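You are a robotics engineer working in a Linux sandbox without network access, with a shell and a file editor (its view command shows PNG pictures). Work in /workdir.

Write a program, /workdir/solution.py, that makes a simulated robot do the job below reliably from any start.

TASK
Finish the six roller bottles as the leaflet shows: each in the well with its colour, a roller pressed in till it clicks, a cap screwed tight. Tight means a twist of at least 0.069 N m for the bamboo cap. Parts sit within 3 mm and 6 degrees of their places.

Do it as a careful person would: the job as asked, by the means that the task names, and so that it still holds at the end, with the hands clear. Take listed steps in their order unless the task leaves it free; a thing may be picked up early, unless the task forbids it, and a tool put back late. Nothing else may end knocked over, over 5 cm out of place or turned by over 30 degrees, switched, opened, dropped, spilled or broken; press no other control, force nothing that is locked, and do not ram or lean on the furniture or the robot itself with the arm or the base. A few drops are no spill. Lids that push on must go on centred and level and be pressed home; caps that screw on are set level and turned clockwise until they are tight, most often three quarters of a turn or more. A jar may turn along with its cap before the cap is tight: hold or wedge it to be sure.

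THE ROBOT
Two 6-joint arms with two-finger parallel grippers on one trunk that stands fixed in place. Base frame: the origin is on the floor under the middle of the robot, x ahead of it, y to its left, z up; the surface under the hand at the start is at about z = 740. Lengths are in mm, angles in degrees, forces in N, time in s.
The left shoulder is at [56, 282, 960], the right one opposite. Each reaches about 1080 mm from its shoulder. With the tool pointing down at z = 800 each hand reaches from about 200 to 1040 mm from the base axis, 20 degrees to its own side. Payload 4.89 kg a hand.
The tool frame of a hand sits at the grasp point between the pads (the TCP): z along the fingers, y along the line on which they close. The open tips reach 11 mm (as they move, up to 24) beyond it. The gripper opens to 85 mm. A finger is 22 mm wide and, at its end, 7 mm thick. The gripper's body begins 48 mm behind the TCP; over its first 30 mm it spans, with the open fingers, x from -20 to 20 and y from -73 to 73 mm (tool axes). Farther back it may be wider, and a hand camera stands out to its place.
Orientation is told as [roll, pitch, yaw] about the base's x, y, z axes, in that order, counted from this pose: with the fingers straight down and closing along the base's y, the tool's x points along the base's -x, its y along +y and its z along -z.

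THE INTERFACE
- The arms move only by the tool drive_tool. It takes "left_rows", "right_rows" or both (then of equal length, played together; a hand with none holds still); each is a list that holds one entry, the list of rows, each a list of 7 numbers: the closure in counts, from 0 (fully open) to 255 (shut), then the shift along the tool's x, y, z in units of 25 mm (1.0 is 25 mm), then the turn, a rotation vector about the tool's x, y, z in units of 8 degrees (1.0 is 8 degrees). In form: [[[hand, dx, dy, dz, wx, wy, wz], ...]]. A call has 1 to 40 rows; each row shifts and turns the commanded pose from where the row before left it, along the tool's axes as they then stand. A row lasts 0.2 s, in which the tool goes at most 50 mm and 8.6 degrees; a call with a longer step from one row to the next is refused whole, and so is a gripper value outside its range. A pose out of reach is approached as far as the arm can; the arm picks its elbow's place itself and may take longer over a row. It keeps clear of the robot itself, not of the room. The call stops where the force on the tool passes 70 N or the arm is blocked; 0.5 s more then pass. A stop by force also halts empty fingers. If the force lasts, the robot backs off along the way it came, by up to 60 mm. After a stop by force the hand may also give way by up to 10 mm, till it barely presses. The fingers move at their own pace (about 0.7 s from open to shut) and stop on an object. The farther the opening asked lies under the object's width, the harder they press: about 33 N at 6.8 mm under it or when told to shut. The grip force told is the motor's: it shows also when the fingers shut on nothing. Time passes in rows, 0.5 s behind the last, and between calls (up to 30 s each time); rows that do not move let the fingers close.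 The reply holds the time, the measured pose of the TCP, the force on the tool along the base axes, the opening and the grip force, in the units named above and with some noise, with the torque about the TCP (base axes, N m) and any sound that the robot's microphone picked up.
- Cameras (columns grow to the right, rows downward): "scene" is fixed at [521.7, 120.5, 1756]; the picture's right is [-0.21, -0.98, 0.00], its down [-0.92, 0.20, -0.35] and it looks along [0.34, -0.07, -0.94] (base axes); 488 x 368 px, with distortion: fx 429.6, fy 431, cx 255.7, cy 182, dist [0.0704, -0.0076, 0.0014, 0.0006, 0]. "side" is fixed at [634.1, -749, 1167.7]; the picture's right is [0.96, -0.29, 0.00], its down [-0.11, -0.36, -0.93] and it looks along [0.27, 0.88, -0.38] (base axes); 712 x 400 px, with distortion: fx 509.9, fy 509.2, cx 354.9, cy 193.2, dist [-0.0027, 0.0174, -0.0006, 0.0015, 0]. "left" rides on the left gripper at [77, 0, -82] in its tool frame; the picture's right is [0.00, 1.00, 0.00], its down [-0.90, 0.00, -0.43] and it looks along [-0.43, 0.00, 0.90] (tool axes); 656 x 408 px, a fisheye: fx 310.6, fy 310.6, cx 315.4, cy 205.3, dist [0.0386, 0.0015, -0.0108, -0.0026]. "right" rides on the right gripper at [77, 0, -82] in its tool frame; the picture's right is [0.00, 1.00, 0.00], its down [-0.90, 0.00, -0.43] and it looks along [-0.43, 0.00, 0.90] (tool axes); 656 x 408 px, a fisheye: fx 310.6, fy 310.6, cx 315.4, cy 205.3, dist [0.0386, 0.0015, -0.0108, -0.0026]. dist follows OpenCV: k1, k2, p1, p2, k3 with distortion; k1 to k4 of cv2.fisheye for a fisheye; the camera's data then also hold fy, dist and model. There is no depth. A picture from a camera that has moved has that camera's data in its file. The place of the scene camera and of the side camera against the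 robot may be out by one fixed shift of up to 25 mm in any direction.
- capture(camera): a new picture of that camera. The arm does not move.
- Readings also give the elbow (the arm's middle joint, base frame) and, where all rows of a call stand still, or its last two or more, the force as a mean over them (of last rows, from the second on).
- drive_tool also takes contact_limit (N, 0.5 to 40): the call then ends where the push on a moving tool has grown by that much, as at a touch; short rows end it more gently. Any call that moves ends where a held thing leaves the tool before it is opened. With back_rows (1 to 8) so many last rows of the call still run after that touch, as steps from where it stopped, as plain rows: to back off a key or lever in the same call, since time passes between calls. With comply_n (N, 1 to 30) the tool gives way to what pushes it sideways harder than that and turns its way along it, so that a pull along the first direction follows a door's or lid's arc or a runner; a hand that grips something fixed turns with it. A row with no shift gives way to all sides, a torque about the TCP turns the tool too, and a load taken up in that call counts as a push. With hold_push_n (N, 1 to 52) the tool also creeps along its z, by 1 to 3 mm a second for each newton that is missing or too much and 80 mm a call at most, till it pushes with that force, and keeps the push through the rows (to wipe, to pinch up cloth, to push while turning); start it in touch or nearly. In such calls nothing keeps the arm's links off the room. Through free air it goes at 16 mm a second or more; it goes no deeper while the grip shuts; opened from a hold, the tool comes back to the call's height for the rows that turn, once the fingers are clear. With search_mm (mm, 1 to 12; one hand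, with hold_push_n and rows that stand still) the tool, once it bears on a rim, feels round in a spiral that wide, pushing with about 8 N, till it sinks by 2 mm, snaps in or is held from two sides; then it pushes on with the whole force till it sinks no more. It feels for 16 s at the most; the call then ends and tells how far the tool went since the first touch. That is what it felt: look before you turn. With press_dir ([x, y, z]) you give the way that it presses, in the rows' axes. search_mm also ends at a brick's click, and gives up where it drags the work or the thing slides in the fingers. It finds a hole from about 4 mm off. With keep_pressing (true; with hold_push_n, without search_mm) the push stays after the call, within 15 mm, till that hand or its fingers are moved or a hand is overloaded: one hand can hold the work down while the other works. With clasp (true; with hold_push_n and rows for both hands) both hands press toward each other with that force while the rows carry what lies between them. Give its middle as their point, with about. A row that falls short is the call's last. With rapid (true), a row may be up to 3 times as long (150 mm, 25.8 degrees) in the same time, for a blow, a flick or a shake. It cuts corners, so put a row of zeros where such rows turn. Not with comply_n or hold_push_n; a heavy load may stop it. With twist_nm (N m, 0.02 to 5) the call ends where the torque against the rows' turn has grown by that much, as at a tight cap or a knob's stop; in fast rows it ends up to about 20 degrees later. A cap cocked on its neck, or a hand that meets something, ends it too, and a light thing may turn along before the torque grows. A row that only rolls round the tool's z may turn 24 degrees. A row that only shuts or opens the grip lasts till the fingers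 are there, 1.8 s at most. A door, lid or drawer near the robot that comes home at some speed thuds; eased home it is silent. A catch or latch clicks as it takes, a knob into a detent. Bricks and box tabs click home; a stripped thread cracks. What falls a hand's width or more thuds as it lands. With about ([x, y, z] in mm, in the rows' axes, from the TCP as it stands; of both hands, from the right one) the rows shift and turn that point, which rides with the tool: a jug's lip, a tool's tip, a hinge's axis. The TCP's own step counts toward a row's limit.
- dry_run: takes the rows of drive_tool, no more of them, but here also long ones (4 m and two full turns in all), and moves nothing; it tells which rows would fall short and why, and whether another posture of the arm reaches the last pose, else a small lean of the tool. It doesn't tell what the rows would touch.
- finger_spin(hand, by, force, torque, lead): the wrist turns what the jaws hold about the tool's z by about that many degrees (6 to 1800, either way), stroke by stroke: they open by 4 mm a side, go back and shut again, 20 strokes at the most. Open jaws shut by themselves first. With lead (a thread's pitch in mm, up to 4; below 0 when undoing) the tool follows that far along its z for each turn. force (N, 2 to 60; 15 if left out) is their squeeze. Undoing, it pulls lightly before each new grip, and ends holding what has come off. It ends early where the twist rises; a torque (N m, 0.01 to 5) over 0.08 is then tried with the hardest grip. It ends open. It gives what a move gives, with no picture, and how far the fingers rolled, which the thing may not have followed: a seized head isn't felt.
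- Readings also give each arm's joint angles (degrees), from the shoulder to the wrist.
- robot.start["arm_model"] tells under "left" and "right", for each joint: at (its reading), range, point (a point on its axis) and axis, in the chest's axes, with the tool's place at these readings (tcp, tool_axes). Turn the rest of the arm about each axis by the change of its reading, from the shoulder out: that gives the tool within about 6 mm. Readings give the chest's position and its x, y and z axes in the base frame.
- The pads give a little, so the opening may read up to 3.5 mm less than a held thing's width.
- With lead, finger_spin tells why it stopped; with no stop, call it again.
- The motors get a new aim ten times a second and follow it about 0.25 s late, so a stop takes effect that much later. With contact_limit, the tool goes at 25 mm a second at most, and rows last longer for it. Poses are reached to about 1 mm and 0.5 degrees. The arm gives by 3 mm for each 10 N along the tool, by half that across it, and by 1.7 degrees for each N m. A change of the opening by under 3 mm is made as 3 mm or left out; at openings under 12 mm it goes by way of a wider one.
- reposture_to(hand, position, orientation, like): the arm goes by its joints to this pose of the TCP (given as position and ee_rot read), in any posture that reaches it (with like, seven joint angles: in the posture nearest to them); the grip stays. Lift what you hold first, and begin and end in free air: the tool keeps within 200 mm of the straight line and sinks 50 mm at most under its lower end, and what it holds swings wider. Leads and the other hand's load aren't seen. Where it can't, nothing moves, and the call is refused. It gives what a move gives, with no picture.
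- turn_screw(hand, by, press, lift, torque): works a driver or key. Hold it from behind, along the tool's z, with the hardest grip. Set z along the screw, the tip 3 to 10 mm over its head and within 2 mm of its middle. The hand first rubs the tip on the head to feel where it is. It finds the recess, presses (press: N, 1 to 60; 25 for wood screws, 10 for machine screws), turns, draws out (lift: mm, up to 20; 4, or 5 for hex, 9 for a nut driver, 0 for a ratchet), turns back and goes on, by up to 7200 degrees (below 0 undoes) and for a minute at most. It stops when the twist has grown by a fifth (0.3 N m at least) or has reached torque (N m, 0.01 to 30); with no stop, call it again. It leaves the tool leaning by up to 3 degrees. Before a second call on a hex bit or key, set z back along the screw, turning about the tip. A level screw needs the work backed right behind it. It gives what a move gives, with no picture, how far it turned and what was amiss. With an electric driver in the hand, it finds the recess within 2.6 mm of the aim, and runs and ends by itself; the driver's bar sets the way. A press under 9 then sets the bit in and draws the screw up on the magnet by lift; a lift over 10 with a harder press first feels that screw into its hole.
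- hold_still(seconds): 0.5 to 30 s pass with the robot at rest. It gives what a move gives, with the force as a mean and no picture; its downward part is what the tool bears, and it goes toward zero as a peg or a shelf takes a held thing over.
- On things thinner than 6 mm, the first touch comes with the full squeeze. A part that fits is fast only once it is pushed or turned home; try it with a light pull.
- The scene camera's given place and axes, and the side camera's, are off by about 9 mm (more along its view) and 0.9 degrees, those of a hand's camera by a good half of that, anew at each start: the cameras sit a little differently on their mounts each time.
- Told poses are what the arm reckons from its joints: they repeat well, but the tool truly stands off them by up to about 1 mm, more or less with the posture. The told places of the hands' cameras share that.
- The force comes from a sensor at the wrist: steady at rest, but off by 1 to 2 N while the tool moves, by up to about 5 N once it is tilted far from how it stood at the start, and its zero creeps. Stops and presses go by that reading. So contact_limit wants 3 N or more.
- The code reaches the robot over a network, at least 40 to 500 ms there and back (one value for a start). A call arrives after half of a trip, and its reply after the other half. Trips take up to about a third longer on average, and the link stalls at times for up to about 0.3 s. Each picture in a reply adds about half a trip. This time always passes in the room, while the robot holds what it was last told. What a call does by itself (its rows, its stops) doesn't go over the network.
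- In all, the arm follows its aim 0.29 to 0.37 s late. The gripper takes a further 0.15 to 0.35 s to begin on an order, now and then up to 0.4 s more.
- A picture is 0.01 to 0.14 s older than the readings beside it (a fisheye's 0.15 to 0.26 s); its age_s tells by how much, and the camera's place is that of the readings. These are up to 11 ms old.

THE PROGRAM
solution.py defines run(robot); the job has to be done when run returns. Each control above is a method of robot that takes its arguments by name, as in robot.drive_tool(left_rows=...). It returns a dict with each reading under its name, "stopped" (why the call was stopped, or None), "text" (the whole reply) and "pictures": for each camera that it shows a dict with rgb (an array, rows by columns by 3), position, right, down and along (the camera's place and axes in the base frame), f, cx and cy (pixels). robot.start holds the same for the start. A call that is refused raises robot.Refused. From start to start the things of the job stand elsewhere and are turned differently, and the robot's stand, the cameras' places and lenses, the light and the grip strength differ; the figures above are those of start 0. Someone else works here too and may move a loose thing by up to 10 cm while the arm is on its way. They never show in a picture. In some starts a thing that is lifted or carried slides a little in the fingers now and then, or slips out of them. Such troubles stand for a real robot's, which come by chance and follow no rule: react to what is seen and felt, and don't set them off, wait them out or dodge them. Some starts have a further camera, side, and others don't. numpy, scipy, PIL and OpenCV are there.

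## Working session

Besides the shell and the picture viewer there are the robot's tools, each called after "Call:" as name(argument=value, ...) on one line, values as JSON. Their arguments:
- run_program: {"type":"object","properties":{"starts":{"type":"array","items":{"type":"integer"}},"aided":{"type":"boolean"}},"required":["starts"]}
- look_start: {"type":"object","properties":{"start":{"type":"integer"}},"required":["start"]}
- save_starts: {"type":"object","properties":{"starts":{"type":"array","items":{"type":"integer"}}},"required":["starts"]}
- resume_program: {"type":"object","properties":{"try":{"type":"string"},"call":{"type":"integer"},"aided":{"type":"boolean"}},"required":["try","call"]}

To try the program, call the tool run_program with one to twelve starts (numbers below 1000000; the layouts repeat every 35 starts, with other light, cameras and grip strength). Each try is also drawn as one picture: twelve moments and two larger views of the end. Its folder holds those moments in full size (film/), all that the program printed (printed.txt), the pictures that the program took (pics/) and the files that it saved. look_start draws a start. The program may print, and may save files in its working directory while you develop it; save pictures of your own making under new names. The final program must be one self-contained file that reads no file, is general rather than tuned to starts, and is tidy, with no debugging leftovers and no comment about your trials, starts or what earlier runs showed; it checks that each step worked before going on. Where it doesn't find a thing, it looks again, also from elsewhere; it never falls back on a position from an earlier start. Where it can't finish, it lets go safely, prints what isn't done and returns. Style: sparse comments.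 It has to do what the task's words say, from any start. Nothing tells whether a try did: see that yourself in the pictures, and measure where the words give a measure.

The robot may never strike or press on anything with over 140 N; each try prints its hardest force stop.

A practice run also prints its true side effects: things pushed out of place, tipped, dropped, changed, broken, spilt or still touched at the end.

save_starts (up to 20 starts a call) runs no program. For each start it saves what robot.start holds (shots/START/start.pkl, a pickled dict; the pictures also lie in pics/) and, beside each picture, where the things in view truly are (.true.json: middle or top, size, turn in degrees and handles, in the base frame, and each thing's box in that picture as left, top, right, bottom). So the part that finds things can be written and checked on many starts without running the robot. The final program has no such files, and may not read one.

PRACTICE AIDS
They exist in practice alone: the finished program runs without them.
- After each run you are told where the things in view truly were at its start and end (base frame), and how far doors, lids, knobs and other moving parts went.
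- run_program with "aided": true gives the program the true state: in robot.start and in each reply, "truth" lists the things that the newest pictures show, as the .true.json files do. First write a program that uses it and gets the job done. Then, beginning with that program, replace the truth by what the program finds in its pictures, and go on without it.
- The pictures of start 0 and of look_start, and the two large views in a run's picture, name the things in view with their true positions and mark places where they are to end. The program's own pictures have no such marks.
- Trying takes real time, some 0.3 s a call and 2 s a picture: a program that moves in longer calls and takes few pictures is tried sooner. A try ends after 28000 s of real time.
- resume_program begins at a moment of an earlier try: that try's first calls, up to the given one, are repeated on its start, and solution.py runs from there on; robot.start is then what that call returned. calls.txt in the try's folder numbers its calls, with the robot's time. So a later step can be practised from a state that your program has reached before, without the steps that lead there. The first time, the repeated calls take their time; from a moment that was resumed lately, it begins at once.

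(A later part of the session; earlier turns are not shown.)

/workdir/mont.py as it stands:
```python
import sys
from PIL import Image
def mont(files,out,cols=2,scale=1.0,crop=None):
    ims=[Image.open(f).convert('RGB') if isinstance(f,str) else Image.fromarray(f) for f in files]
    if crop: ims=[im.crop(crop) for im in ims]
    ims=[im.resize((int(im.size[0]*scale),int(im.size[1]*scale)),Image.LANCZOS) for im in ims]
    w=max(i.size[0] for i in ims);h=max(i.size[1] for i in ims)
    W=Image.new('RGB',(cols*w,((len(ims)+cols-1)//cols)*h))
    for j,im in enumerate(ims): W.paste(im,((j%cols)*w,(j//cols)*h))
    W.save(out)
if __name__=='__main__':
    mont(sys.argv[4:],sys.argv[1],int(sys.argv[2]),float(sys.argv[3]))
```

```bash
cd /workdir && sed -n 1060,1380p solution.py
```

```text
    rises = 90 - angle(tool_axes(0, pitches, 0) @ held.axis, UP)
    pitch = pitches[np.argmin(np.abs(rises - rise) + 0.01 * np.abs(pitches))]
    R = tool_axes(0, pitch, np.arange(0, 360, 7.5) if yaws is None else yaws)
    p = place - R @ held.centre
    room = gaps(relief, arm, p, R, hand_points(round(arm.width()) + 9)[0])
    merit = comfort(arm, p, R) + room.clip(-10, 2) @ [0.3, 0.2, 0.05, 0.02]
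    merit += 3 * (R[:, 0] @ held.axis).clip(-1, 0.3)  # a top that points at the robot is hard to take again
    if merit.max() < -50:
        raise Setback("the place is out of reach")
    return p[merit.argmax()], R[merit.argmax()]


def free_room(relief):
    return cv2.distanceTransform((relief[..., 0] == TABLE).astype(np.uint8), cv2.DIST_L2, 3)


def spare_spot(relief, arm):
    spots = grid(np.arange(560, 720, 10), arm.side * np.arange(-100, 500, 10), [TABLE])
    merit = free_room(relief)[cells(spots)].clip(0, 100) - 0.08 * norm(spots - [610, arm.side * 270, TABLE])
    return spots[merit.argmax()]


def work_place(relief, block):
    """Free table, crosswise in front of the robot, where both hands reach every well."""
    poses = grid(np.arange(560, 670, 10), np.arange(-60, 130, 10), [90 if wrap(block.yaw) > 0 else -90])
    room = free_room(relief)[cells(placed(poses, slab(0, 0, 0, *BLOCK_HALF, 10)))].min(1)
    best = poses[np.argmax(room.clip(0, 70) - 0.1 * norm(poses[:, :2] - [620, 60]))]
    return Frame(at_height(best, 0), best[2])


def plan_block_grasp(reliefs, arm, frames, stations):
    """The best hold across the block for taking it through the frames: merit, arm and tool poses."""
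    options = grid(stations, np.arange(-50, 51, 5), [0, 180], [4, 10])
    R = tool_axes(0, options[:, 1], options[:, 2])
    tips = options[:, :1] * [1, 0, 0] + UP * (TABLE + options[:, 3:] + 11 * np.abs(R[:, 2, :1]))
    p = tips - tip(2 * BLOCK_HALF[1]) * R[..., 2]
    merits = []
    for frame, relief in zip(frames, reliefs):
        pose = frame.world(p), frame.axes @ R
        room = gaps(relief, arm, *pose, hand_points(70)[0])
        merits.append(comfort(arm, *pose) + room.clip(-5, 1) @ [2, 0.3, 0.2, 0.05])
    merit = np.min(merits, 0) - np.abs(options) @ [0.01, 0.01, 0, 0.05]
    best = merit.argmax()
    return merit[best], arm, [(frame.world(p[best]), frame.axes @ R[best]) for frame in frames]


def plan_slide(relief, block, home):
    """Frames along which the block slides over free table to its home, or close to it."""
    room, outline = free_room(relief), slab(0, 0, 0, *BLOCK_HALF, 12)
    start = np.array([*block.origin[:2], block.yaw])
    goal = np.array([*home.origin[:2], block.yaw + wrap(home.yaw - block.yaw)])
    steps = np.linspace(0, 1, 13)[:, None]

    def way(q):
        via, end = q[:, None, :3], goal + q[:, None, 3:]
        return np.concatenate([start + steps * (via - start), via + steps[1:] * (end - via)], 1)

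    def merit(q):
        poses = way(q)
        free = room[cells(placed(poses.reshape(-1, 3), outline))].min(1).reshape(len(q), -1)
        length = norm(np.diff(poses, axis=1) * [1, 1, 2]).sum(1)
        return (free.min(1).clip(0, 12) + 0.5 * free.clip(0, 25).mean(1) - 0.5 * norm(q[:, 3:] * [1, 1, 2])
                - 0.01 * length - (550 - q[:, 0]).clip(0))

    vias = grid(np.arange(560, 760, 30), goal[1] + np.arange(-80, 81, 20), np.linspace(start[2], goal[2], 4))
    starts = np.hstack([vias, 0 * vias])
    best, _ = climb(merit, starts[np.argsort(-merit(starts))[:4]], [20, 20, 10, 5, 5, 2], tries=25)
    return [Frame(at_height(pose, 0), pose[2]) for pose in way(best[:1])[0]]


# ---------------------------------------------------------------- the job

TIGHT = 0.1  # N m: the 0.069 asked for, plus room for the noise of the sensor
WALL = 910  # farther to the left of the right tray, the arm's joints would meet the wall
TROUBLES = (Setback, ValueError, IndexError)  # a fit that degenerates is tried again like any setback


class Job:
    def __init__(self, robot):
        readings = dict(robot.start)
        self.left, self.right = self.arms = [Arm(robot, name, readings) for name in ("left", "right")]
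        self.arm = self.right
        self.scene = Scene()
        self.home = None
        self.order = list(BOTTLES)
        self.failures = []

    # ---- moving

    def travel(self, p, R, **pace):
        self.arm.go(*route(self.scene.relief(), self.arm, p, R), **pace)

    def above(self, p, R, least=0):
        """The place over p at which the hand and its load clear everything."""
        room = gaps(self.scene.relief(), self.arm, p[None], R[None], self.arm.points())[0, 3]
        p = p + UP * np.clip(22 - room, least, 130)
        for _ in range(10):
            if self.arm.links.solve(p, R)[0] < 4:
                p = p - 3 * unit((p - self.arm.links.base) * [1, 1, 0])
        return p

    def rise(self, least=0):
        p, R = self.arm.aim
        self.arm.go((self.above(p, R, least), R), step=20)

    def park(self):
        self.arm.opening = OPEN
        self.travel(*self.arm.rest, step=70)

    def use(self, arm):
        if arm is not self.arm:
            self.park()
            self.arm = arm

    def nearer(self, point):
        return min(self.arms, key=lambda arm: norm(point - arm.links.base) - 100 * (arm is self.arm))

    # ---- looking

    def look(self, target, direction=UP, distance=300, roll=None, past=None):
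        if self.arm.held is None:
            self.arm.opening = OPEN
        pose = viewpoint(self.scene.relief(past), self.arm, np.asarray(target, float), direction, distance, roll)
        self.travel(*pose, step=70)
        return self.arm.picture()

    def note_fixtures(self, frames):
        self.scene.set_fixtures(frames)
        self.left.links.wall = self.scene.fixtures[RIGHT_TRAY].origin[1] + WALL

    def overview(self):
        """Finds the trays, the leaflet and the block from high up."""
        self.use(self.left)
        views = []
        for y, yaw in ((330, 0), (120, -15), (-80, -25)):
            self.travel(np.array([730, y, 1080]) + RNG.uniform(-25, 25, 3), tool_axes(0, -5, yaw), step=70)
            views.append(self.arm.picture())
        self.note_fixtures({LEFT_TRAY: LEFT_TRAY.find(views[:2]), LEAFLET: LEAFLET.find(views),
                            RIGHT_TRAY: RIGHT_TRAY.find(views[1:])})
        self.scene.block = find_block(views)

    def calibrate(self, arm):
        self.use(arm)
        middle = at_height(self.scene.block.origin, BLOCK_TOP)
        back = unit((arm.links.base - middle) * [1, 1, 0])
        aside = np.cross(UP, back)
        views = [self.look(middle, UP + lean, distance, roll) for lean, distance, roll in (
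            (0.5 * aside, 250, -100), (0.8 * back, 250, 0), (-0.5 * aside, 250, 70), (0 * UP, 320, 150))]
        self.scene.block = find_block(views[-1:], (), middle, 130)
        self.scene.block = calibrate(arm, views, self.scene.block)
        self.order = dot_colours(views, self.scene.block)

    def locate_block(self):
        """Measures where the block stands now, looking from the side of its dots."""
        scene = self.scene
        for distance, reach in (240, 150), (380, 290), (240, 150), (240, 150):
            known = scene.block
            view = self.look(at_height(known.origin, BLOCK_TOP), UP - 0.5 * known.axes[:, 1], distance)
            block = track_block(view, known, self.order)
            if block is None:
                with suppress(Setback):
                    block = track_block(view, find_block([view], self.order, known.origin, reach), self.order)
            scene.block = block or known
            if block and distance < 300 and norm(block.origin - known.origin) < 50:
                return view
        raise Setback("the block was not found")

    def survey(self, arm):
        """Lists the loose parts on that arm's side of the table."""
        self.use(arm)
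        tray_kind = LEFT_TRAY if arm is self.left else RIGHT_TRAY
        middle = at_height(self.scene.fixtures[tray_kind].origin, TABLE)
        offsets = np.array([(-190, -200), (-20, -170), (130, -90), (150, 110), (0, 0), (-30, 150), (-170, 20)])
        offsets = offsets * [1, arm.side] + RNG.uniform(-20, 20, offsets.shape)
        views = [self.look(middle + at_height(offset, 0), UP - [0.12, 0, 0], 280) for offset in offsets]
        self.note_fixtures({kind: kind.find(views, self.scene.fixtures[kind]) for kind in (tray_kind, LEAFLET)})
        self.scene.refresh(views, middle - [30, 50 * arm.side, 0], (330, 360))

    def inspect(self, part):
        """Measures a part from close by, and follows it if it has been moved; None if it is gone."""
        kind, spot, views = part.kind, part.centre, []
        part.score *= 0.7
        distance = 240 if kind in BOTTLES else 175
        self.use(self.nearer(spot))
        for attempt in range(4):
            back = unit((self.arm.links.base - spot) * [1, 1, 0])
            lean = unit(part.axis * [1, 1, 0] + 0.05 * back)
            lean = np.cross(UP, lean) if kind is not CAP else lean
            lean = lean * np.sign(lean @ back + 1e-6) * (-1) ** attempt * (0.4 if kind is ROLLER else 0.75)
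            slants = lean, -lean * (0.9 if kind is CAP else 0.2)
            views = views[:1] + [self.look(spot, UP + slant, distance, past=part) for slant in slants]
            self.scene.forget(part)
            self.scene.refresh(views, spot, 125, kind)
            found = [other for other in self.scene.loose(kind) if norm(other.centre - spot) < 130]
            if not found:
                break
            part = min(found, key=lambda other: norm(other.centre - spot))
            if norm(part.centre - spot) > 25 or min(part.match([view], 1.5) for view in views) < 0.3 * part.score:
                spot, views = part.centre, []
            elif part.lead > 0.08 * part.score or attempt > 1:
                return part
        return None

    # ---- taking and leaving parts

    def find(self, kind):
        """A freshly measured loose part of this kind; the clear, near and untried ones come first."""
        def rank(part):
            return part.centre[0] + 400 * len(self.failed_at(part)) - 4000 * min(part.score, 0.3)

        first = self.left if kind in BOTTLES else self.right
        for arm in (None, first, self.arms[first is self.left]):
            if arm:
                self.survey(arm)
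            for _ in range(8):
                if self.scene.loose(kind) and (part := self.inspect(min(self.scene.loose(kind), key=rank))):
                    return part
        raise Setback(f"no {kind.name} was found")

    def failed_at(self, part):
        return [R for centre, R in self.failures if norm(centre - part.centre) < 8]

    def best_grasp(self, part, *ignored):
        relief, grasps = self.scene.relief(part, *ignored), []
        for _, arm, by_ends in product(range(3), sorted(self.arms, key=lambda arm: arm is not self.arm), (False, True)):
            if not (by_ends and abs(part.axis[2]) > 0.5):
                grasps.append(plan_grasp(relief, arm, part, by_ends, self.failed_at(part)))
                if grasps[-1].merit > 5.5:
                    break
        return max(grasps, key=lambda grasp: grasp.merit)

    def obstacle(self, part, grasp):
        """A neighbour that has to go before the part can be taken well, if there is one."""
        for other in self.scene.parts:
            if (grasp.merit < 3 and 0 < norm(other.centre - part.centre) < 75
                    and self.best_grasp(part, other).merit > grasp.merit + 1.5 and self.best_grasp(other).merit > 3):
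                return other
        return None

    def fetch(self, kind):
        """Ends with a part of this kind in the hand, held so that it can be mounted."""
        if self.arm.held is not None:
            self.set_down()
        wanted = self.find(kind)
        for _ in range(5):
            part, grasp = wanted, self.best_grasp(wanted)
            if other := self.obstacle(wanted, grasp):
                part = self.inspect(other) or wanted
                grasp = self.best_grasp(part)
            self.pick(part, grasp)
            if grasp.direct and part is wanted:
                return
            moved = self.set_down()
            wanted = self.inspect(moved if part is wanted else wanted) or self.find(kind)
        raise Setback(f"the {kind.name} could not be taken the right way round")

    def pick(self, part, grasp):
        self.failures.append((part.centre, grasp.R))
        if grasp.merit < -3:
            raise Setback(f"there is no room to take the {part.kind.name}")
        self.use(grasp.arm)
        arm, p, R = grasp.arm, grasp.p, grasp.R
        arm.opening = grasp.opening
        self.travel(self.above(p, R, 30), R)
        room = gaps(self.scene.relief(), arm, p[None], R[None], arm.points())[0, 2]
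        arm.go((p + UP * np.clip(6 - room, 12, 60), R), step=25, settle=1)
        short = arm.lower(p - UP * np.clip(2 - grasp.bite, 0, 1.5))
        if short > max(grasp.bite, 2.5):
            raise Setback(f"the fingers met something beside the {part.kind.name}")
        p, R = arm.pose()
        axis = part.axis @ R
        by_ends = abs(axis[1]) > 0.7
        arm.grip(0)
        self.scene.forget(part)
        arm.held = Part(part.kind, (part.centre - p) @ R * [1, 0, 1], axis * ([0, 1, 0] if by_ends else [1, 0, 1]))
        arm.last_seen = part
        arm.check_grip()
        self.rise(30)
        arm.check_grip()
        self.failures = [failure for failure in self.failures if norm(failure[0] - part.centre) >= 8]

    def set_down(self):
        """Lays the held part on free table, or stands it there if it is held from above."""
        arm, held = self.arm, self.arm.held
        rise = 0 if abs(held.axis[2]) < 0.87 else -90 * np.sign(held.axis[2])
        for last_try in (False, True):
            relief = self.scene.relief()
            place = spare_spot(relief, arm) + UP * (held.kind.half if rise else held.kind.radius)
            p, R = plan_release(relief, arm, held, place, rise)
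            self.travel(self.above(p, R, 35), R)
            arm.check_grip()
            short = arm.lower(p - UP)
            p, R = arm.pose()
            part = Part(held.kind, p + R @ held.centre, R @ held.axis, 0.2)
            self.scene.parts.append(part)  # after an early touch, this marks the place as taken
            if short < 8 or last_try:
                break
            self.rise(20)
        arm.release()
        self.rise(20)
        return part

    # ---- the steps of the leaflet

    def insert(self, p, R):
        """Lowers the held part toward its seat; tells whether it is deep enough to be let go."""
        arm, kind = self.arm, self.arm.held.kind
        entry, enough, lowest = kind.entry

        def deep_enough():
            arm.check_grip()
            return arm.pose()[0][2] - p[2] < enough or "snap" in arm.sounds

        # A cap must not reach its thread while it is held, so it is tried at several places instead of pushed.
        for aside in [0, *3.5 * heading(np.arange(0, 360, 60.0))] if kind is CAP else [0]:
            arm.go((p + aside + UP * (entry + 6), R), step=25)
            arm.lower(p + aside + UP * lowest)
            if deep_enough():
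                return True
        if kind is not CAP:
            arm.push(8, search_mm=4)
```

```bash
cd /workdir && sed -n 1380,1650p solution.py
```

```text
            arm.push(8, search_mm=4)
        return deep_enough()

    def mount(self, well, kind):
        """Sets a bottle into its well, or a roller or a cap loosely onto its bottle."""
        self.fetch(kind)
        arm, scene, entry = self.arm, self.scene, kind.entry[0]
        arm.sounds = ""
        for _ in range(2):
            p, R = plan_release(scene.relief(well), arm, arm.held, scene.seat(well, kind).centre, 90)
            self.travel(self.above(p, R, entry + 25), R)
            view = arm.picture()
            arm.check_grip()
            block = track_block(view, scene.block, self.order)
            if block is None:
                self.locate_block()
            else:
                scene.block = block
            yaw = azimuth(R[:, 1]) - 90
            p, R = plan_release(scene.relief(well), arm, arm.held, scene.seat(well, kind).centre, 90, [yaw])
            if angle(R @ arm.held.axis, UP) > 3:
                raise Setback(f"the {kind.name} has turned in the fingers")
            if block is None:
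                self.travel(self.above(p, R, entry + 25), R)
            if self.insert(p, R):
                arm.last_seen = scene.seat(well, kind)
                arm.release()
                scene.add_seated(well, kind)
                self.rise(20)
                return
            self.rise(entry)
        raise Setback(f"the {kind.name} did not go in")

    def missing(self, well):
        """Gives up the topmost part of a well for lost, unless it is the block that has moved."""
        scene = self.scene
        part = scene.seat(well, scene.seated[well][-1])
        self.free_hand()
        self.locate_block()
        if norm(scene.seat(well, part.kind).centre - part.centre) > 5:
            raise Setback("the block has moved")
        scene.seated[well].pop()
        self.arm.lost = part
        raise Setback(f"the {part.kind.name} is not in its place")

    def take_out(self, well, height, axis):
        """Lifts the topmost part of a well off again because it sits badly."""
        kind = self.scene.seated[well].pop()
        part = Part(kind, self.scene.seat(well, kind).centre + height * UP, axis)
        self.scene.parts.append(part)
        self.pick(part, self.best_grasp(part))
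        raise Setback(f"the {kind.name} sat badly")

    def seat_bottle(self, well):
        kind, scene = self.order[well], self.scene
        if not scene.seated[well]:
            self.mount(well, kind)
        for _ in range(2):
            view = self.look(scene.seat(well, kind).centre, UP - 0.6 * scene.block.axes[:, 1], 230)
            scene.block = track_block(view, scene.block, self.order) or scene.block
            bottle = scene.seat(well, kind)
            upright, inverted = (Part(kind, bottle.centre, axis).match([view], 1.5) for axis in (UP, -UP))
            if bottle.fill(view) + 4 * max(upright, inverted) > 0.9:
                if inverted > upright + 0.05:
                    self.take_out(well, 0, -UP)
                return
            self.locate_block()
        self.missing(well)

    def over_well(self, well, opening, roll):
        """Brings the hand over a well, pointing down; gives the place for the finger tips at the table."""
        arm = self.arm
        arm.opening = opening
        p = at_height(self.scene.block.world(WELLS[well]), TABLE + tip(opening))
        R = arm.links.axes(p, [0, 0, roll])
        self.travel(p + UP * 118, R)
        return p, R

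    def feel(self, well, height):
        """Sets the shut fingers on what stands in a well; tells how far its top is over that height."""
        p, R = self.over_well(well, 0, self.arm.links.solve(*self.arm.aim)[1][2])
        self.arm.grip(0)
        self.arm.go((p + UP * (height + 12), R), step=25, settle=1)
        return self.arm.lower(p + UP * (height - 6)) - 6

    def press_roller(self, well):
        if ROLLER in self.scene.seated[well]:
            self.locate_block()
        else:
            self.mount(well, ROLLER)
        excess = self.feel(well, 85)
        if excess < -4.5:
            self.missing(well)
        for force in (28, 50):
            if excess < 4.5 and "snap" not in self.arm.sounds:
                self.arm.push(force)
        self.rise(20)
        if "snap" not in self.arm.sounds and excess > 3:
            self.take_out(well, excess, UP)

    @contextmanager
    def holding(self, well):
        """Keeps a bottle from turning with the left hand, which reaches in under the right one."""
        hand, block = self.left, self.scene.block
        ahead = block.axes[:, 1] * np.sign(block.axes[0, 1])
        R = tool_axes(0, -51, azimuth(ahead))
        p = at_height(block.world(WELLS[well]), TABLE + 42) - 15 * R[:, 2]
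        before = p - 40 * ahead + 18 * UP
        hand.opening = 28
        try:
            hand.go((before, R))
            if hand.lower(p) > 4 or abs(hand.grip(0) - 19.5) > 2.5:
                raise Setback("the left hand missed the bottle")
            yield
        finally:
            hand.grip(28)
            hand.follow([(hand.aim[0] + before - p, hand.aim[1])], step=15)
            hand.follow([hand.rest])

    def screw_cap(self, well):
        if CAP not in self.scene.seated[well]:
            self.mount(well, CAP)
        self.use(self.right)
        self.locate_block()
        arm = self.arm
        p, R = self.over_well(well, 31, -160)
        if arm.lower(p + UP * 74) > 3:
            raise Setback("the fingers met the cap")

        def take_cap():
            if abs(arm.grip(0) - 20) > 2.5:
                self.missing(well)

        def turn_back(height):
            arm.grip(28)
            arm.go((p + UP * height, R), swing=24)

        # A light push keeps the bottle still while the cap runs down its thread.
        for rows, height in (13, 72), (13, 72), (6, 73):
            take_cap()
            arm.drive([arm.row()] * 3 + [arm.row(spin=24 * UP)] * rows, hold_push_n=10)
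            arm.unload()
            turn_back(height)
        with self.holding(well):
            firm = 0
            for degrees in (45, 37, 52, 41, 56, 33, 48, 60, 45):
                arm.grip(0)
                firm += arm.twist(degrees) >= TIGHT
                turn_back(73)
                if firm == 2:
                    break
        self.rise(25)
        if firm < 2:
            raise Setback("the cap is not tight yet")
        if abs(self.feel(well, 90.5)) > 2.5:
            raise Setback("the cap is not fully down")
        self.rise(20)

    # ---- the block

    def take_block(self, frames, stations):
        scene = self.scene
        reliefs = [scene.relief(scene.block)] + [scene.relief(scene.block, *range(6))] * len(frames)
        merit, arm, poses = max((plan_block_grasp(reliefs, arm, frames, stations) for arm in self.arms),
                                key=lambda plan: plan[0] + 0.3 * (plan[1] is self.arm))
        if merit < -4:
            raise Setback("there is no room to take the block")
        self.use(arm)
        p, R = poses[0]
        arm.opening = 72
        self.travel(self.above(p, R), R)
        arm.go((p + 28 * UP, R), step=25, settle=1)
        if arm.lower(p) > 4 or abs(arm.grip(0) - 2 * BLOCK_HALF[1]) > 4:
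            raise Setback("the fingers missed the block")
        return poses

    def bring_block(self):
        self.locate_block()
        scene, block = self.scene, self.scene.block
        self.home = self.home or block
        goal = work_place(scene.relief(block), block)
        (p0, R0), (p, R) = self.take_block([block, goal], np.arange(-40, 41, 10))
        arm = self.arm
        arm.load = (block.world(slab(0, 0, TABLE - 5, *BLOCK_HALF, 12)) - p0) @ R0
        try:
            self.rise()
            self.travel(self.above(p, R), R, step=35, swing=12)
            arm.lower(p - UP)
        finally:
            p, R = arm.pose()
            scene.block = Frame(at_height(p + R @ arm.load.mean(0), 0), azimuth(R @ R0.T @ block.axes[:, 0]))
            arm.load = None
        if arm.width() < 50:
            raise Setback("the block slipped out")
        arm.grip(76)
        self.rise()

    def return_block(self):
        self.locate_block()
        scene = self.scene
        for _ in range(3):
            if norm(scene.block.origin - self.home.origin) < 25 and abs(wrap(scene.block.yaw - self.home.yaw)) < 12:
                return
            frames = plan_slide(scene.relief(scene.block, *range(6)), scene.block, self.home)
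            poses = self.take_block(frames, [-112, -104, -96, -88, 88, 96, 104, 112])
            self.arm.follow(poses[1:], step=15, swing=6)
            self.arm.grip(72)
            scene.block = frames[np.argmin([norm(p - self.arm.pose()[0]) for p, _ in poses])]
            self.rise()
            self.locate_block()
        raise Setback("the block is not back in its place")

    # ---- the whole

    def free_hand(self):
        arm = self.arm
        arm.unload()
        if arm.held is None and arm.opening == 0:
            arm.release()
        self.rise(10)
        if arm.held is not None:
            self.set_down()

    def recover(self):
        """Frees the hand after a setback and looks for what may have been dropped."""
        arm = self.arm
        self.free_hand()
        if arm.lost is not None:
            lost, arm.lost = arm.lost, None
            for spot in (at_height(arm.aim[0], TABLE), at_height(lost.centre, TABLE)):
                views = [self.look(spot, UP + [lean, 0, 0], 270) for lean in (-0.35, 0.2)]
                self.scene.refresh(views, spot, 170)

    def insist(self, what, step, *args, tries=6):
        for _ in range(tries):
            try:
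                step(*args)
                return True
            except TROUBLES as trouble:
                print(f"{what}: {trouble}")
            for _ in range(3):
                with suppress(*TROUBLES):
                    self.recover()
                    break
        return False

    def work(self):
        """Does the job and gives a list of what is not done."""
        for step, *args in ((self.overview,), (self.calibrate, self.left), (self.survey, self.left),
                            (self.calibrate, self.right), (self.survey, self.right), (self.bring_block,)):
            if not self.insist("getting ready", step, *args):
                return ["all six bottles"]
        undone, wells = [], list(range(6))
        for name, step in ("seating", self.seat_bottle), ("roller", self.press_roller), ("cap", self.screw_cap):
            for well in list(wells):
                what = f"{self.order[well].name}, {name}"
                if not self.insist(what, step, well, tries=8):
                    undone.append(what)
                    wells.remove(well)
                    if not self.insist("finding the block", self.locate_block, tries=3):
                        return undone + ["all later steps"]
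        if not self.insist("putting the block back", self.return_block, tries=3):
            undone.append("putting the block back")
        return undone


def run(robot):
    job = Job(robot)
    undone = job.work()
    job.insist("clearing the hand", job.park, tries=3)
    print("Not done: " + "; ".join(undone) if undone else "All six bottles are finished.")
```

Call:
run_program(starts=[270,271,272,273,274,275,276,277], aided=false)

```text
start 270: the program ran to its end; ended at 1406 s after 753 calls; force stops 0; side effects: none; picture: runs/038_start270/film.png
truly, at the start (base frame, mm): bottle block middle [751.0, 26.0, 752.0], turned -16.0 degrees; purple roller bottle middle [773.0, 404.0, 780.0], turned -144.0 degrees; blue roller bottle middle [843.0, 181.0, 780.0], turned 34.0 degrees; green roller bottle middle [826.0, 288.0, 780.0], turned -154.0 degrees; yellow roller bottle middle [868.0, 450.0, 750.0], turned 1.0 degrees; orange roller bottle middle [914.0, 208.0, 780.0], turned -92.0 degrees; pink roller bottle middle [934.0, 159.0, 772.0], turned -70.0 degrees; steel roller middle [658.0, -219.0, 747.0], turned -63.0 degrees; bamboo cap middle [801.0, -185.0, 758.0], turned -103.0 degrees; steel roller middle [658.0, -359.0, 747.0], turned 1.0 degrees; bamboo cap middle [968.0, -199.0, 750.0], turned 23.0 degrees; steel roller middle [659.0, -391.0, 747.0], turned 20.0 degrees; bamboo cap middle [838.0, -415.0, 750.0], turned 176.0 degrees; steel roller middle [899.0, -156.0, 755.0], turned -125.0 degrees; bamboo cap middle [828.0, -322.0, 758.0], turned -32.0 degrees; steel roller middle [787.0, -364.0, 755.0], turned -134.0 degrees
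truly, at the end (base frame, mm): bottle block middle [749.0, 24.0, 752.0], turned -17.0 degrees; purple roller bottle middle [655.0, 61.0, 778.0], turned -164.0 degrees; blue roller bottle middle [693.0, 49.0, 778.0], turned 127.0 degrees; green roller bottle middle [732.0, 36.0, 778.0], turned 160.0 degrees; yellow roller bottle middle [769.0, 25.0, 778.0], turned -28.0 degrees; orange roller bottle middle [808.0, 13.0, 778.0], turned -140.0 degrees; pink roller bottle middle [846.0, 1.0, 778.0], turned -120.0 degrees; steel roller middle [846.0, 1.0, 814.0], turned 58.0 degrees; bamboo cap middle [693.0, 49.0, 815.0], turned -84.0 degrees; steel roller middle [655.0, 61.0, 814.0], turned 29.0 degrees; bamboo cap middle [846.0, 1.0, 815.0], turned -9.0 degrees; steel roller middle [693.0, 49.0, 814.0], turned 56.0 degrees; bamboo cap middle [769.0, 25.0, 815.0], turned -97.0 degrees; steel roller middle [808.0, 13.0, 814.0], turned -112.0 degrees; bamboo cap middle [732.0, 36.0, 815.0], turned -63.0 degrees; steel roller middle [732.0, 36.0, 814.0], turned -108.0 degrees
All six bottles are finished.

start 271: the program ran to its end; ended at 1780 s after 853 calls; force stops 0; side effects: none; picture: runs/038_start271/film.png
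truly, at the start (base frame, mm): bottle block middle [753.0, 47.0, 752.0], turned 179.0 degrees; purple roller bottle middle [782.0, 521.0, 772.0], turned -149.0 degrees; blue roller bottle middle [956.0, 289.0, 767.0], turned 101.0 degrees; green roller bottle middle [796.0, 335.0, 780.0], turned 69.0 degrees; yellow roller bottle middle [883.0, 341.0, 780.0], turned -74.0 degrees; orange roller bottle middle [772.0, 266.0, 780.0], turned 51.0 degrees; pink roller bottle middle [855.0, 286.0, 780.0], turned -124.0 degrees; steel roller middle [650.0, -293.0, 747.0], turned -95.0 degrees; bamboo cap middle [939.0, -143.0, 758.0], turned -90.0 degrees; steel roller middle [673.0, -197.0, 747.0], turned -176.0 degrees; bamboo cap middle [886.0, -130.0, 758.0], turned -130.0 degrees; steel roller middle [614.0, -62.0, 747.0], turned -80.0 degrees; bamboo cap middle [955.0, -179.0, 755.0], turned 22.0 degrees; steel roller middle [867.0, -266.0, 755.0], turned 13.0 degrees; bamboo cap middle [905.0, -281.0, 758.0], turned 151.0 degrees; steel roller middle [728.0, -305.0, 747.0], turned -54.0 degrees
truly, at the end (base frame, mm): bottle block middle [753.0, 51.0, 752.0], turned -178.0 degrees; purple roller bottle middle [853.0, 47.0, 778.0], turned 45.0 degrees; blue roller bottle middle [813.0, 46.0, 778.0], turned -3.0 degrees; green roller bottle middle [773.0, 45.0, 778.0], turned 19.0 degrees; yellow roller bottle middle [733.0, 44.0, 778.0], turned 53.0 degrees; orange roller bottle middle [693.0, 43.0, 778.0], turned -165.0 degrees; pink roller bottle middle [652.0, 40.0, 778.0], turned 32.0 degrees; steel roller middle [773.0, 45.0, 814.0], turned -97.0 degrees; bamboo cap middle [733.0, 44.0, 815.0], turned 124.0 degrees; steel roller middle [853.0, 47.0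, 814.0], turned 54.0 degrees; bamboo cap middle [773.0, 45.0, 815.0], turned 122.0 degrees; steel roller middle [652.0, 40.0, 814.0], turned -115.0 degrees; bamboo cap middle [853.0, 47.0, 815.0], turned 109.0 degrees; steel roller middle [693.0, 43.0, 814.0], turned 96.0 degrees; bamboo cap middle [693.0, 43.0, 815.0], turned 97.0 degrees; steel roller middle [813.0, 46.0, 814.0], turned -169.0 degrees
blue bottle, roller: the roller is not in the fingers
All six bottles are finished.

start 272: the program ran to its end; ended at 1675 s after 811 calls; force stops 0; side effects: none; picture: runs/038_start272/film.png
truly, at the start (base frame, mm): bottle block middle [732.0, 158.0, 752.0], turned 152.0 degrees; purple roller bottle middle [933.0, 442.0, 780.0], turned -159.0 degrees; blue roller bottle middle [889.0, 380.0, 780.0], turned 125.0 degrees; green roller bottle middle [898.0, 520.0, 772.0], turned 126.0 degrees; yellow roller bottle middle [900.0, 208.0, 750.0], turned -152.0 degrees; orange roller bottle middle [975.0, 361.0, 772.0], turned 62.0 degrees; pink roller bottle middle [890.0, 312.0, 780.0], turned -19.0 degrees; steel roller middle [693.0, -161.0, 755.0], turned 11.0 degrees; bamboo cap middle [802.0, -231.0, 758.0], turned -2.0 degrees; steel roller middle [743.0, -220.0, 755.0], turned 171.0 degrees; bamboo cap middle [856.0, -81.0, 758.0], turned -121.0 degrees; steel roller middle [673.0, -202.0, 747.0], turned 138.0 degrees; bamboo cap middle [865.0, -58.0, 758.0], turned -134.0 degrees; steel roller middle [899.0, -216.0, 755.0], turned 35.0 degrees; bamboo cap middle [752.0, -145.0, 763.0], turned 106.0 degrees; steel roller middle [817.0, -275.0, 755.0], turned 39.0 degrees
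truly, at the end (base frame, mm): bottle block middle [732.0, 158.0, 752.0], turned 151.0 degrees; purple roller bottle middle [817.0, 104.0, 778.0], turned 166.0 degrees; blue roller bottle middle [780.0, 123.0, 778.0], turned 39.0 degrees; green roller bottle middle [746.0, 143.0, 778.0], turned 46.0 degrees; yellow roller bottle middle [711.0, 162.0, 778.0], turned -172.0 degrees; orange roller bottle middle [675.0, 182.0, 778.0], turned 4.0 degrees; pink roller bottle middle [640.0, 201.0, 778.0], turned -82.0 degrees; steel roller middle [746.0, 143.0, 814.0], turned -171.0 degrees; bamboo cap middle [780.0, 123.0, 815.0], turned 55.0 degrees; steel roller middle [817.0, 104.0, 814.0], turned -132.0 degrees; bamboo cap middle [711.0, 162.0, 815.0], turned 88.0 degrees; steel roller middle [780.0, 123.0, 814.0], turned -136.0 degrees; bamboo cap middle [675.0, 182.0, 815.0], turned 137.0 degrees; steel roller middle [675.0, 182.0, 814.0], turned -171.0 degrees; bamboo cap middle [817.0, 104.0, 815.0], turned 15.0 degrees; steel roller middle [711.0, 162.0, 814.0], turned 167.0 degrees
All six bottles are finished.

start 273: the program ran to its end; ended at 1424 s after 761 calls; force stops 0; side effects: none; picture: runs/038_start273/film.png
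truly, at the start (base frame, mm): bottle block middle [827.0, 115.0, 752.0], turned -162.0 degrees; purple roller bottle middle [869.0, 508.0, 780.0], turned 90.0 degrees; blue roller bottle middle [751.0, 328.0, 780.0], turned -27.0 degrees; green roller bottle middle [861.0, 329.0, 780.0], turned -111.0 degrees; yellow roller bottle middle [915.0, 258.0, 772.0], turned -51.0 degrees; orange roller bottle middle [873.0, 260.0, 772.0], turned -64.0 degrees; pink roller bottle middle [878.0, 393.0, 780.0], turned 174.0 degrees; steel roller middle [696.0, -30.0, 747.0], turned 88.0 degrees; bamboo cap middle [751.0, -124.0, 758.0], turned -6.0 degrees; steel roller middle [649.0, -183.0, 747.0], turned -23.0 degrees; bamboo cap middle [864.0, -206.0, 758.0], turned 151.0 degrees; steel roller middle [753.0, -309.0, 747.0], turned -165.0 degrees; bamboo cap middle [944.0, -118.0, 758.0], turned -80.0 degrees; steel roller middle [826.0, -19.0, 747.0], turned 61.0 degrees; bamboo cap middle [970.0, -332.0, 750.0], turned 104.0 degrees; steel roller middle [804.0, -193.0, 755.0], turned 152.0 degrees
truly, at the end (base frame, mm): bottle block middle [825.0, 116.0, 752.0], turned -161.0 degrees; purple roller bottle middle [921.0, 142.0, 778.0], turned -54.0 degrees; blue roller bottle middle [883.0, 129.0, 778.0], turned -75.0 degrees; green roller bottle middle [846.0, 116.0, 778.0], turned 48.0 degrees; yellow roller bottle middle [808.0, 103.0, 778.0], turned 106.0 degrees; orange roller bottle middle [769.0, 90.0, 778.0], turned 76.0 degrees; pink roller bottle middle [732.0, 76.0, 778.0], turned -6.0 degrees; steel roller middle [883.0, 129.0, 814.0], turned -90.0 degrees; bamboo cap middle [921.0, 142.0, 815.0], turned -56.0 degrees; steel roller middle [921.0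, 142.0, 814.0], turned -13.0 degrees; bamboo cap middle [883.0, 129.0, 815.0], turned 160.0 degrees; steel roller middle [846.0, 116.0, 814.0], turned -56.0 degrees; bamboo cap middle [846.0, 116.0, 815.0], turned 135.0 degrees; steel roller middle [732.0, 76.0, 814.0], turned -57.0 degrees; bamboo cap middle [732.0, 76.0, 815.0], turned -127.0 degrees; steel roller middle [769.0, 90.0, 814.0], turned 109.0 degrees
getting ready: the fingers missed the block
All six bottles are finished.

start 274: the program ran to its end; ended at 1583 s after 811 calls; force stops 0; side effects: none; picture: runs/038_start274/film.png
truly, at the start (base frame, mm): bottle block middle [799.0, 60.0, 752.0], turned -158.0 degrees; purple roller bottle middle [762.0, 468.0, 780.0], turned -5.0 degrees; blue roller bottle middle [784.0, 419.0, 780.0], turned -133.0 degrees; green roller bottle middle [887.0, 407.0, 780.0], turned 135.0 degrees; yellow roller bottle middle [934.0, 515.0, 750.0], turned -75.0 degrees; orange roller bottle middle [883.0, 246.0, 750.0], turned -164.0 degrees; pink roller bottle middle [799.0, 362.0, 780.0], turned 5.0 degrees; steel roller middle [718.0, -323.0, 747.0], turned 65.0 degrees; bamboo cap middle [846.0, -66.0, 758.0], turned -43.0 degrees; steel roller middle [663.0, -78.0, 747.0], turned -64.0 degrees; bamboo cap middle [824.0, -205.0, 758.0], turned -89.0 degrees; steel roller middle [619.0, -199.0, 747.0], turned -39.0 degrees; bamboo cap middle [1015.0, -253.0, 750.0], turned -3.0 degrees; steel roller middle [876.0, -282.0, 755.0], turned -162.0 degrees; bamboo cap middle [963.0, -67.0, 750.0], turned 56.0 degrees; steel roller middle [870.0, -200.0, 755.0], turned 72.0 degrees
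truly, at the end (base frame, mm): bottle block middle [798.0, 61.0, 752.0], turned -157.0 degrees; purple roller bottle middle [893.0, 94.0, 778.0], turned 175.0 degrees; blue roller bottle middle [856.0, 79.0, 778.0], turned 6.0 degrees; green roller bottle middle [819.0, 63.0, 778.0], turned -59.0 degrees; yellow roller bottle middle [782.0, 48.0, 778.0], turned -142.0 degrees; orange roller bottle middle [745.0, 32.0, 778.0], turned -76.0 degrees; pink roller bottle middle [708.0, 15.0, 778.0], turned 146.0 degrees; steel roller middle [819.0, 63.0, 814.0], turned -12.0 degrees; bamboo cap middle [856.0, 79.0, 815.0], turned 143.0 degrees; steel roller middle [856.0, 79.0, 814.0], turned -104.0 degrees; bamboo cap middle [893.0, 94.0, 815.0], turned 135.0 degrees; steel roller middle [893.0, 94.0, 814.0], turned 79.0 degrees; bamboo cap middle [708.0, 15.0, 815.0], turned -158.0 degrees; steel roller middle [708.0, 15.0, 814.0], turned 124.0 degrees; bamboo cap middle [745.0, 32.0, 815.0], turned 156.0 degrees; steel roller middle [745.0, 32.0, 814.0], turned 119.0 degrees
getting ready: the fingers missed the block
All six bottles are finished.

start 275: the program ran to its end; ended at 1428 s after 800 calls; force stops 0; side effects: none; picture: runs/038_start275/film.png
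truly, at the start (base frame, mm): bottle block middle [837.0, 13.0, 752.0], turned 134.0 degrees; purple roller bottle middle [902.0, 211.0, 780.0], turned 89.0 degrees; blue roller bottle middle [791.0, 406.0, 780.0], turned 102.0 degrees; green roller bottle middle [816.0, 259.0, 780.0], turned 38.0 degrees; yellow roller bottle middle [896.0, 424.0, 772.0], turned -143.0 degrees; orange roller bottle middle [819.0, 212.0, 780.0], turned -122.0 degrees; pink roller bottle middle [925.0, 372.0, 780.0], turned 49.0 degrees; steel roller middle [607.0, -253.0, 747.0], turned -98.0 degrees; bamboo cap middle [807.0, -217.0, 758.0], turned -103.0 degrees; steel roller middle [642.0, -399.0, 747.0], turned 9.0 degrees; bamboo cap middle [806.0, -257.0, 758.0], turned -167.0 degrees; steel roller middle [662.0, -208.0, 747.0], turned -26.0 degrees; bamboo cap middle [883.0, -312.0, 758.0], turned -143.0 degrees; steel roller middle [851.0, -190.0, 755.0], turned -166.0 degrees; bamboo cap middle [820.0, -139.0, 755.0], turned 99.0 degrees; steel roller middle [958.0, -191.0, 747.0], turned 39.0 degrees
truly, at the end (base frame, mm): bottle block middle [836.0, 15.0, 752.0], turned 133.0 degrees; purple roller bottle middle [898.0, -63.0, 778.0], turned 2.0 degrees; blue roller bottle middle [871.0, -34.0, 778.0], turned 22.0 degrees; green roller bottle middle [844.0, -5.0, 778.0], turned 1.0 degrees; yellow roller bottle middle [817.0, 25.0, 778.0], turned 99.0 degrees; orange roller bottle middle [790.0, 55.0, 778.0], turned 155.0 degrees; pink roller bottle middle [762.0, 84.0, 778.0], turned -54.0 degrees; steel roller middle [844.0, -5.0, 814.0], turned 30.0 degrees; bamboo cap middle [817.0, 25.0, 815.0], turned 105.0 degrees; steel roller middle [898.0, -63.0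, 814.0], turned -63.0 degrees; bamboo cap middle [844.0, -5.0, 815.0], turned 83.0 degrees; steel roller middle [790.0, 55.0, 814.0], turned 15.0 degrees; bamboo cap middle [762.0, 84.0, 815.0], turned 132.0 degrees; steel roller middle [871.0, -34.0, 814.0], turned 51.0 degrees; bamboo cap middle [790.0, 55.0, 815.0], turned 95.0 degrees; steel roller middle [762.0, 84.0, 814.0], turned 50.0 degrees
orange bottle, roller: the roller is not in the fingers
All six bottles are finished.

start 276: the program ran to its end; ended at 1501 s after 793 calls; force stops 0; side effects: none; picture: runs/038_start276/film.png
truly, at the start (base frame, mm): bottle block middle [884.0, 64.0, 752.0], turned -143.0 degrees; purple roller bottle middle [925.0, 277.0, 780.0], turned -152.0 degrees; blue roller bottle middle [1007.0, 306.0, 772.0], turned 176.0 degrees; green roller bottle middle [969.0, 378.0, 780.0], turned 164.0 degrees; yellow roller bottle middle [823.0, 442.0, 780.0], turned 79.0 degrees; orange roller bottle middle [895.0, 225.0, 780.0], turned -24.0 degrees; pink roller bottle middle [863.0, 386.0, 780.0], turned 98.0 degrees; steel roller middle [743.0, -239.0, 755.0], turned -150.0 degrees; bamboo cap middle [918.0, -287.0, 758.0], turned -158.0 degrees; steel roller middle [703.0, -194.0, 747.0], turned -87.0 degrees; bamboo cap middle [785.0, -413.0, 750.0], turned -94.0 degrees; steel roller middle [648.0, -180.0, 747.0], turned -162.0 degrees; bamboo cap middle [874.0, -397.0, 750.0], turned 128.0 degrees; steel roller middle [882.0, -174.0, 755.0], turned -37.0 degrees; bamboo cap middle [985.0, -220.0, 758.0], turned -104.0 degrees; steel roller middle [968.0, -374.0, 747.0], turned -10.0 degrees
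truly, at the end (base frame, mm): bottle block middle [881.0, 66.0, 752.0], turned -142.0 degrees; purple roller bottle middle [964.0, 122.0, 778.0], turned 80.0 degrees; blue roller bottle middle [932.0, 98.0, 778.0], turned -13.0 degrees; green roller bottle middle [901.0, 73.0, 778.0], turned 164.0 degrees; yellow roller bottle middle [869.0, 48.0, 778.0], turned -109.0 degrees; orange roller bottle middle [838.0, 24.0, 778.0], turned 163.0 degrees; pink roller bottle middle [807.0, -2.0, 778.0], turned -66.0 degrees; steel roller middle [964.0, 122.0, 814.0], turned 128.0 degrees; bamboo cap middle [869.0, 48.0, 815.0], turned 157.0 degrees; steel roller middle [838.0, 24.0, 814.0], turned -141.0 degrees; bamboo cap middle [964.0, 122.0, 815.0], turned 71.0 degrees; steel roller middle [932.0, 98.0, 814.0], turned -27.0 degrees; bamboo cap middle [901.0, 73.0, 815.0], turned 75.0 degrees; steel roller middle [869.0, 48.0, 814.0], turned 156.0 degrees; bamboo cap middle [838.0, 24.0, 815.0], turned 165.0 degrees; steel roller middle [807.0, -2.0, 814.0], turned -123.0 degrees
All six bottles are finished.

start 277: the program ran to its end; ended at 1680 s after 818 calls; force stops 0; side effects: none; picture: runs/038_start277/film.png
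truly, at the start (base frame, mm): bottle block middle [842.0, 33.0, 752.0], turned -55.0 degrees; purple roller bottle middle [893.0, 460.0, 750.0], turned 178.0 degrees; blue roller bottle middle [840.0, 371.0, 780.0], turned -82.0 degrees; green roller bottle middle [784.0, 189.0, 780.0], turned 1.0 degrees; yellow roller bottle middle [905.0, 187.0, 780.0], turned 22.0 degrees; orange roller bottle middle [948.0, 393.0, 780.0], turned 116.0 degrees; pink roller bottle middle [767.0, 413.0, 780.0], turned -24.0 degrees; steel roller middle [668.0, -253.0, 747.0], turned -53.0 degrees; bamboo cap middle [813.0, -389.0, 758.0], turned -145.0 degrees; steel roller middle [692.0, -326.0, 755.0], turned 57.0 degrees; bamboo cap middle [824.0, -99.0, 750.0], turned -79.0 degrees; steel roller middle [672.0, -178.0, 747.0], turned -6.0 degrees; bamboo cap middle [748.0, -185.0, 758.0], turned 157.0 degrees; steel roller middle [801.0, -303.0, 755.0], turned 103.0 degrees; bamboo cap middle [805.0, -238.0, 758.0], turned 129.0 degrees; steel roller middle [918.0, -402.0, 747.0], turned -67.0 degrees
truly, at the end (base frame, mm): bottle block middle [840.0, 32.0, 752.0], turned -56.0 degrees; purple roller bottle middle [790.0, 120.0, 778.0], turned 80.0 degrees; blue roller bottle middle [813.0, 86.0, 778.0], turned -178.0 degrees; green roller bottle middle [834.0, 52.0, 778.0], turned 83.0 degrees; yellow roller bottle middle [857.0, 19.0, 778.0], turned -93.0 degrees; orange roller bottle middle [879.0, -14.0, 778.0], turned -1.0 degrees; pink roller bottle middle [902.0, -47.0, 778.0], turned -149.0 degrees; steel roller middle [834.0, 52.0, 814.0], turned 39.0 degrees; bamboo cap middle [834.0, 52.0, 815.0], turned -130.0 degrees; steel roller middle [813.0, 86.0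, 814.0], turned -166.0 degrees; bamboo cap middle [857.0, 19.0, 815.0], turned 125.0 degrees; steel roller middle [790.0, 120.0, 814.0], turned 146.0 degrees; bamboo cap middle [790.0, 120.0, 815.0], turned 176.0 degrees; steel roller middle [857.0, 19.0, 814.0], turned -170.0 degrees; bamboo cap middle [813.0, 86.0, 815.0], turned -148.0 degrees; steel roller middle [879.0, -14.0, 814.0], turned 58.0 degrees
All six bottles are finished.
```

```bash
cd /workdir && python ends.py 038 && cat ends.py | head -50
```

```text
['runs/038_start270', 'runs/038_start271', 'runs/038_start272', 'runs/038_start273', 'runs/038_start274', 'runs/038_start275', 'runs/038_start276', 'runs/038_start277']
import sys,glob
from mont import mont
run=sys.argv[1]
ds=sorted(glob.glob(f'runs/{run}_start*'))
mont([sorted(glob.glob(d+'/pics/*.png'),key=lambda f:int(f.split('/')[-1].split('_')[0]))[-1] for d in ds],f'v/ends{run}.png',3,1.15,(130,20,510,290))
mont([sorted(glob.glob(d+'/film/*.png'))[-1] for d in ds],f'v/tops{run}.png',3,0.85)
print(ds)
```

```bash
cd /workdir && ls -la v/ends038.png v/tops038.png && cmp solution.py runs/038_start270/solution.py && echo identical
```

```text
-rw-r--r-- 1 agent agent 1348864 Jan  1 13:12 v/ends038.png
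-rw-r--r-- 1 agent agent 1198906 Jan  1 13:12 v/tops038.png
identical
```

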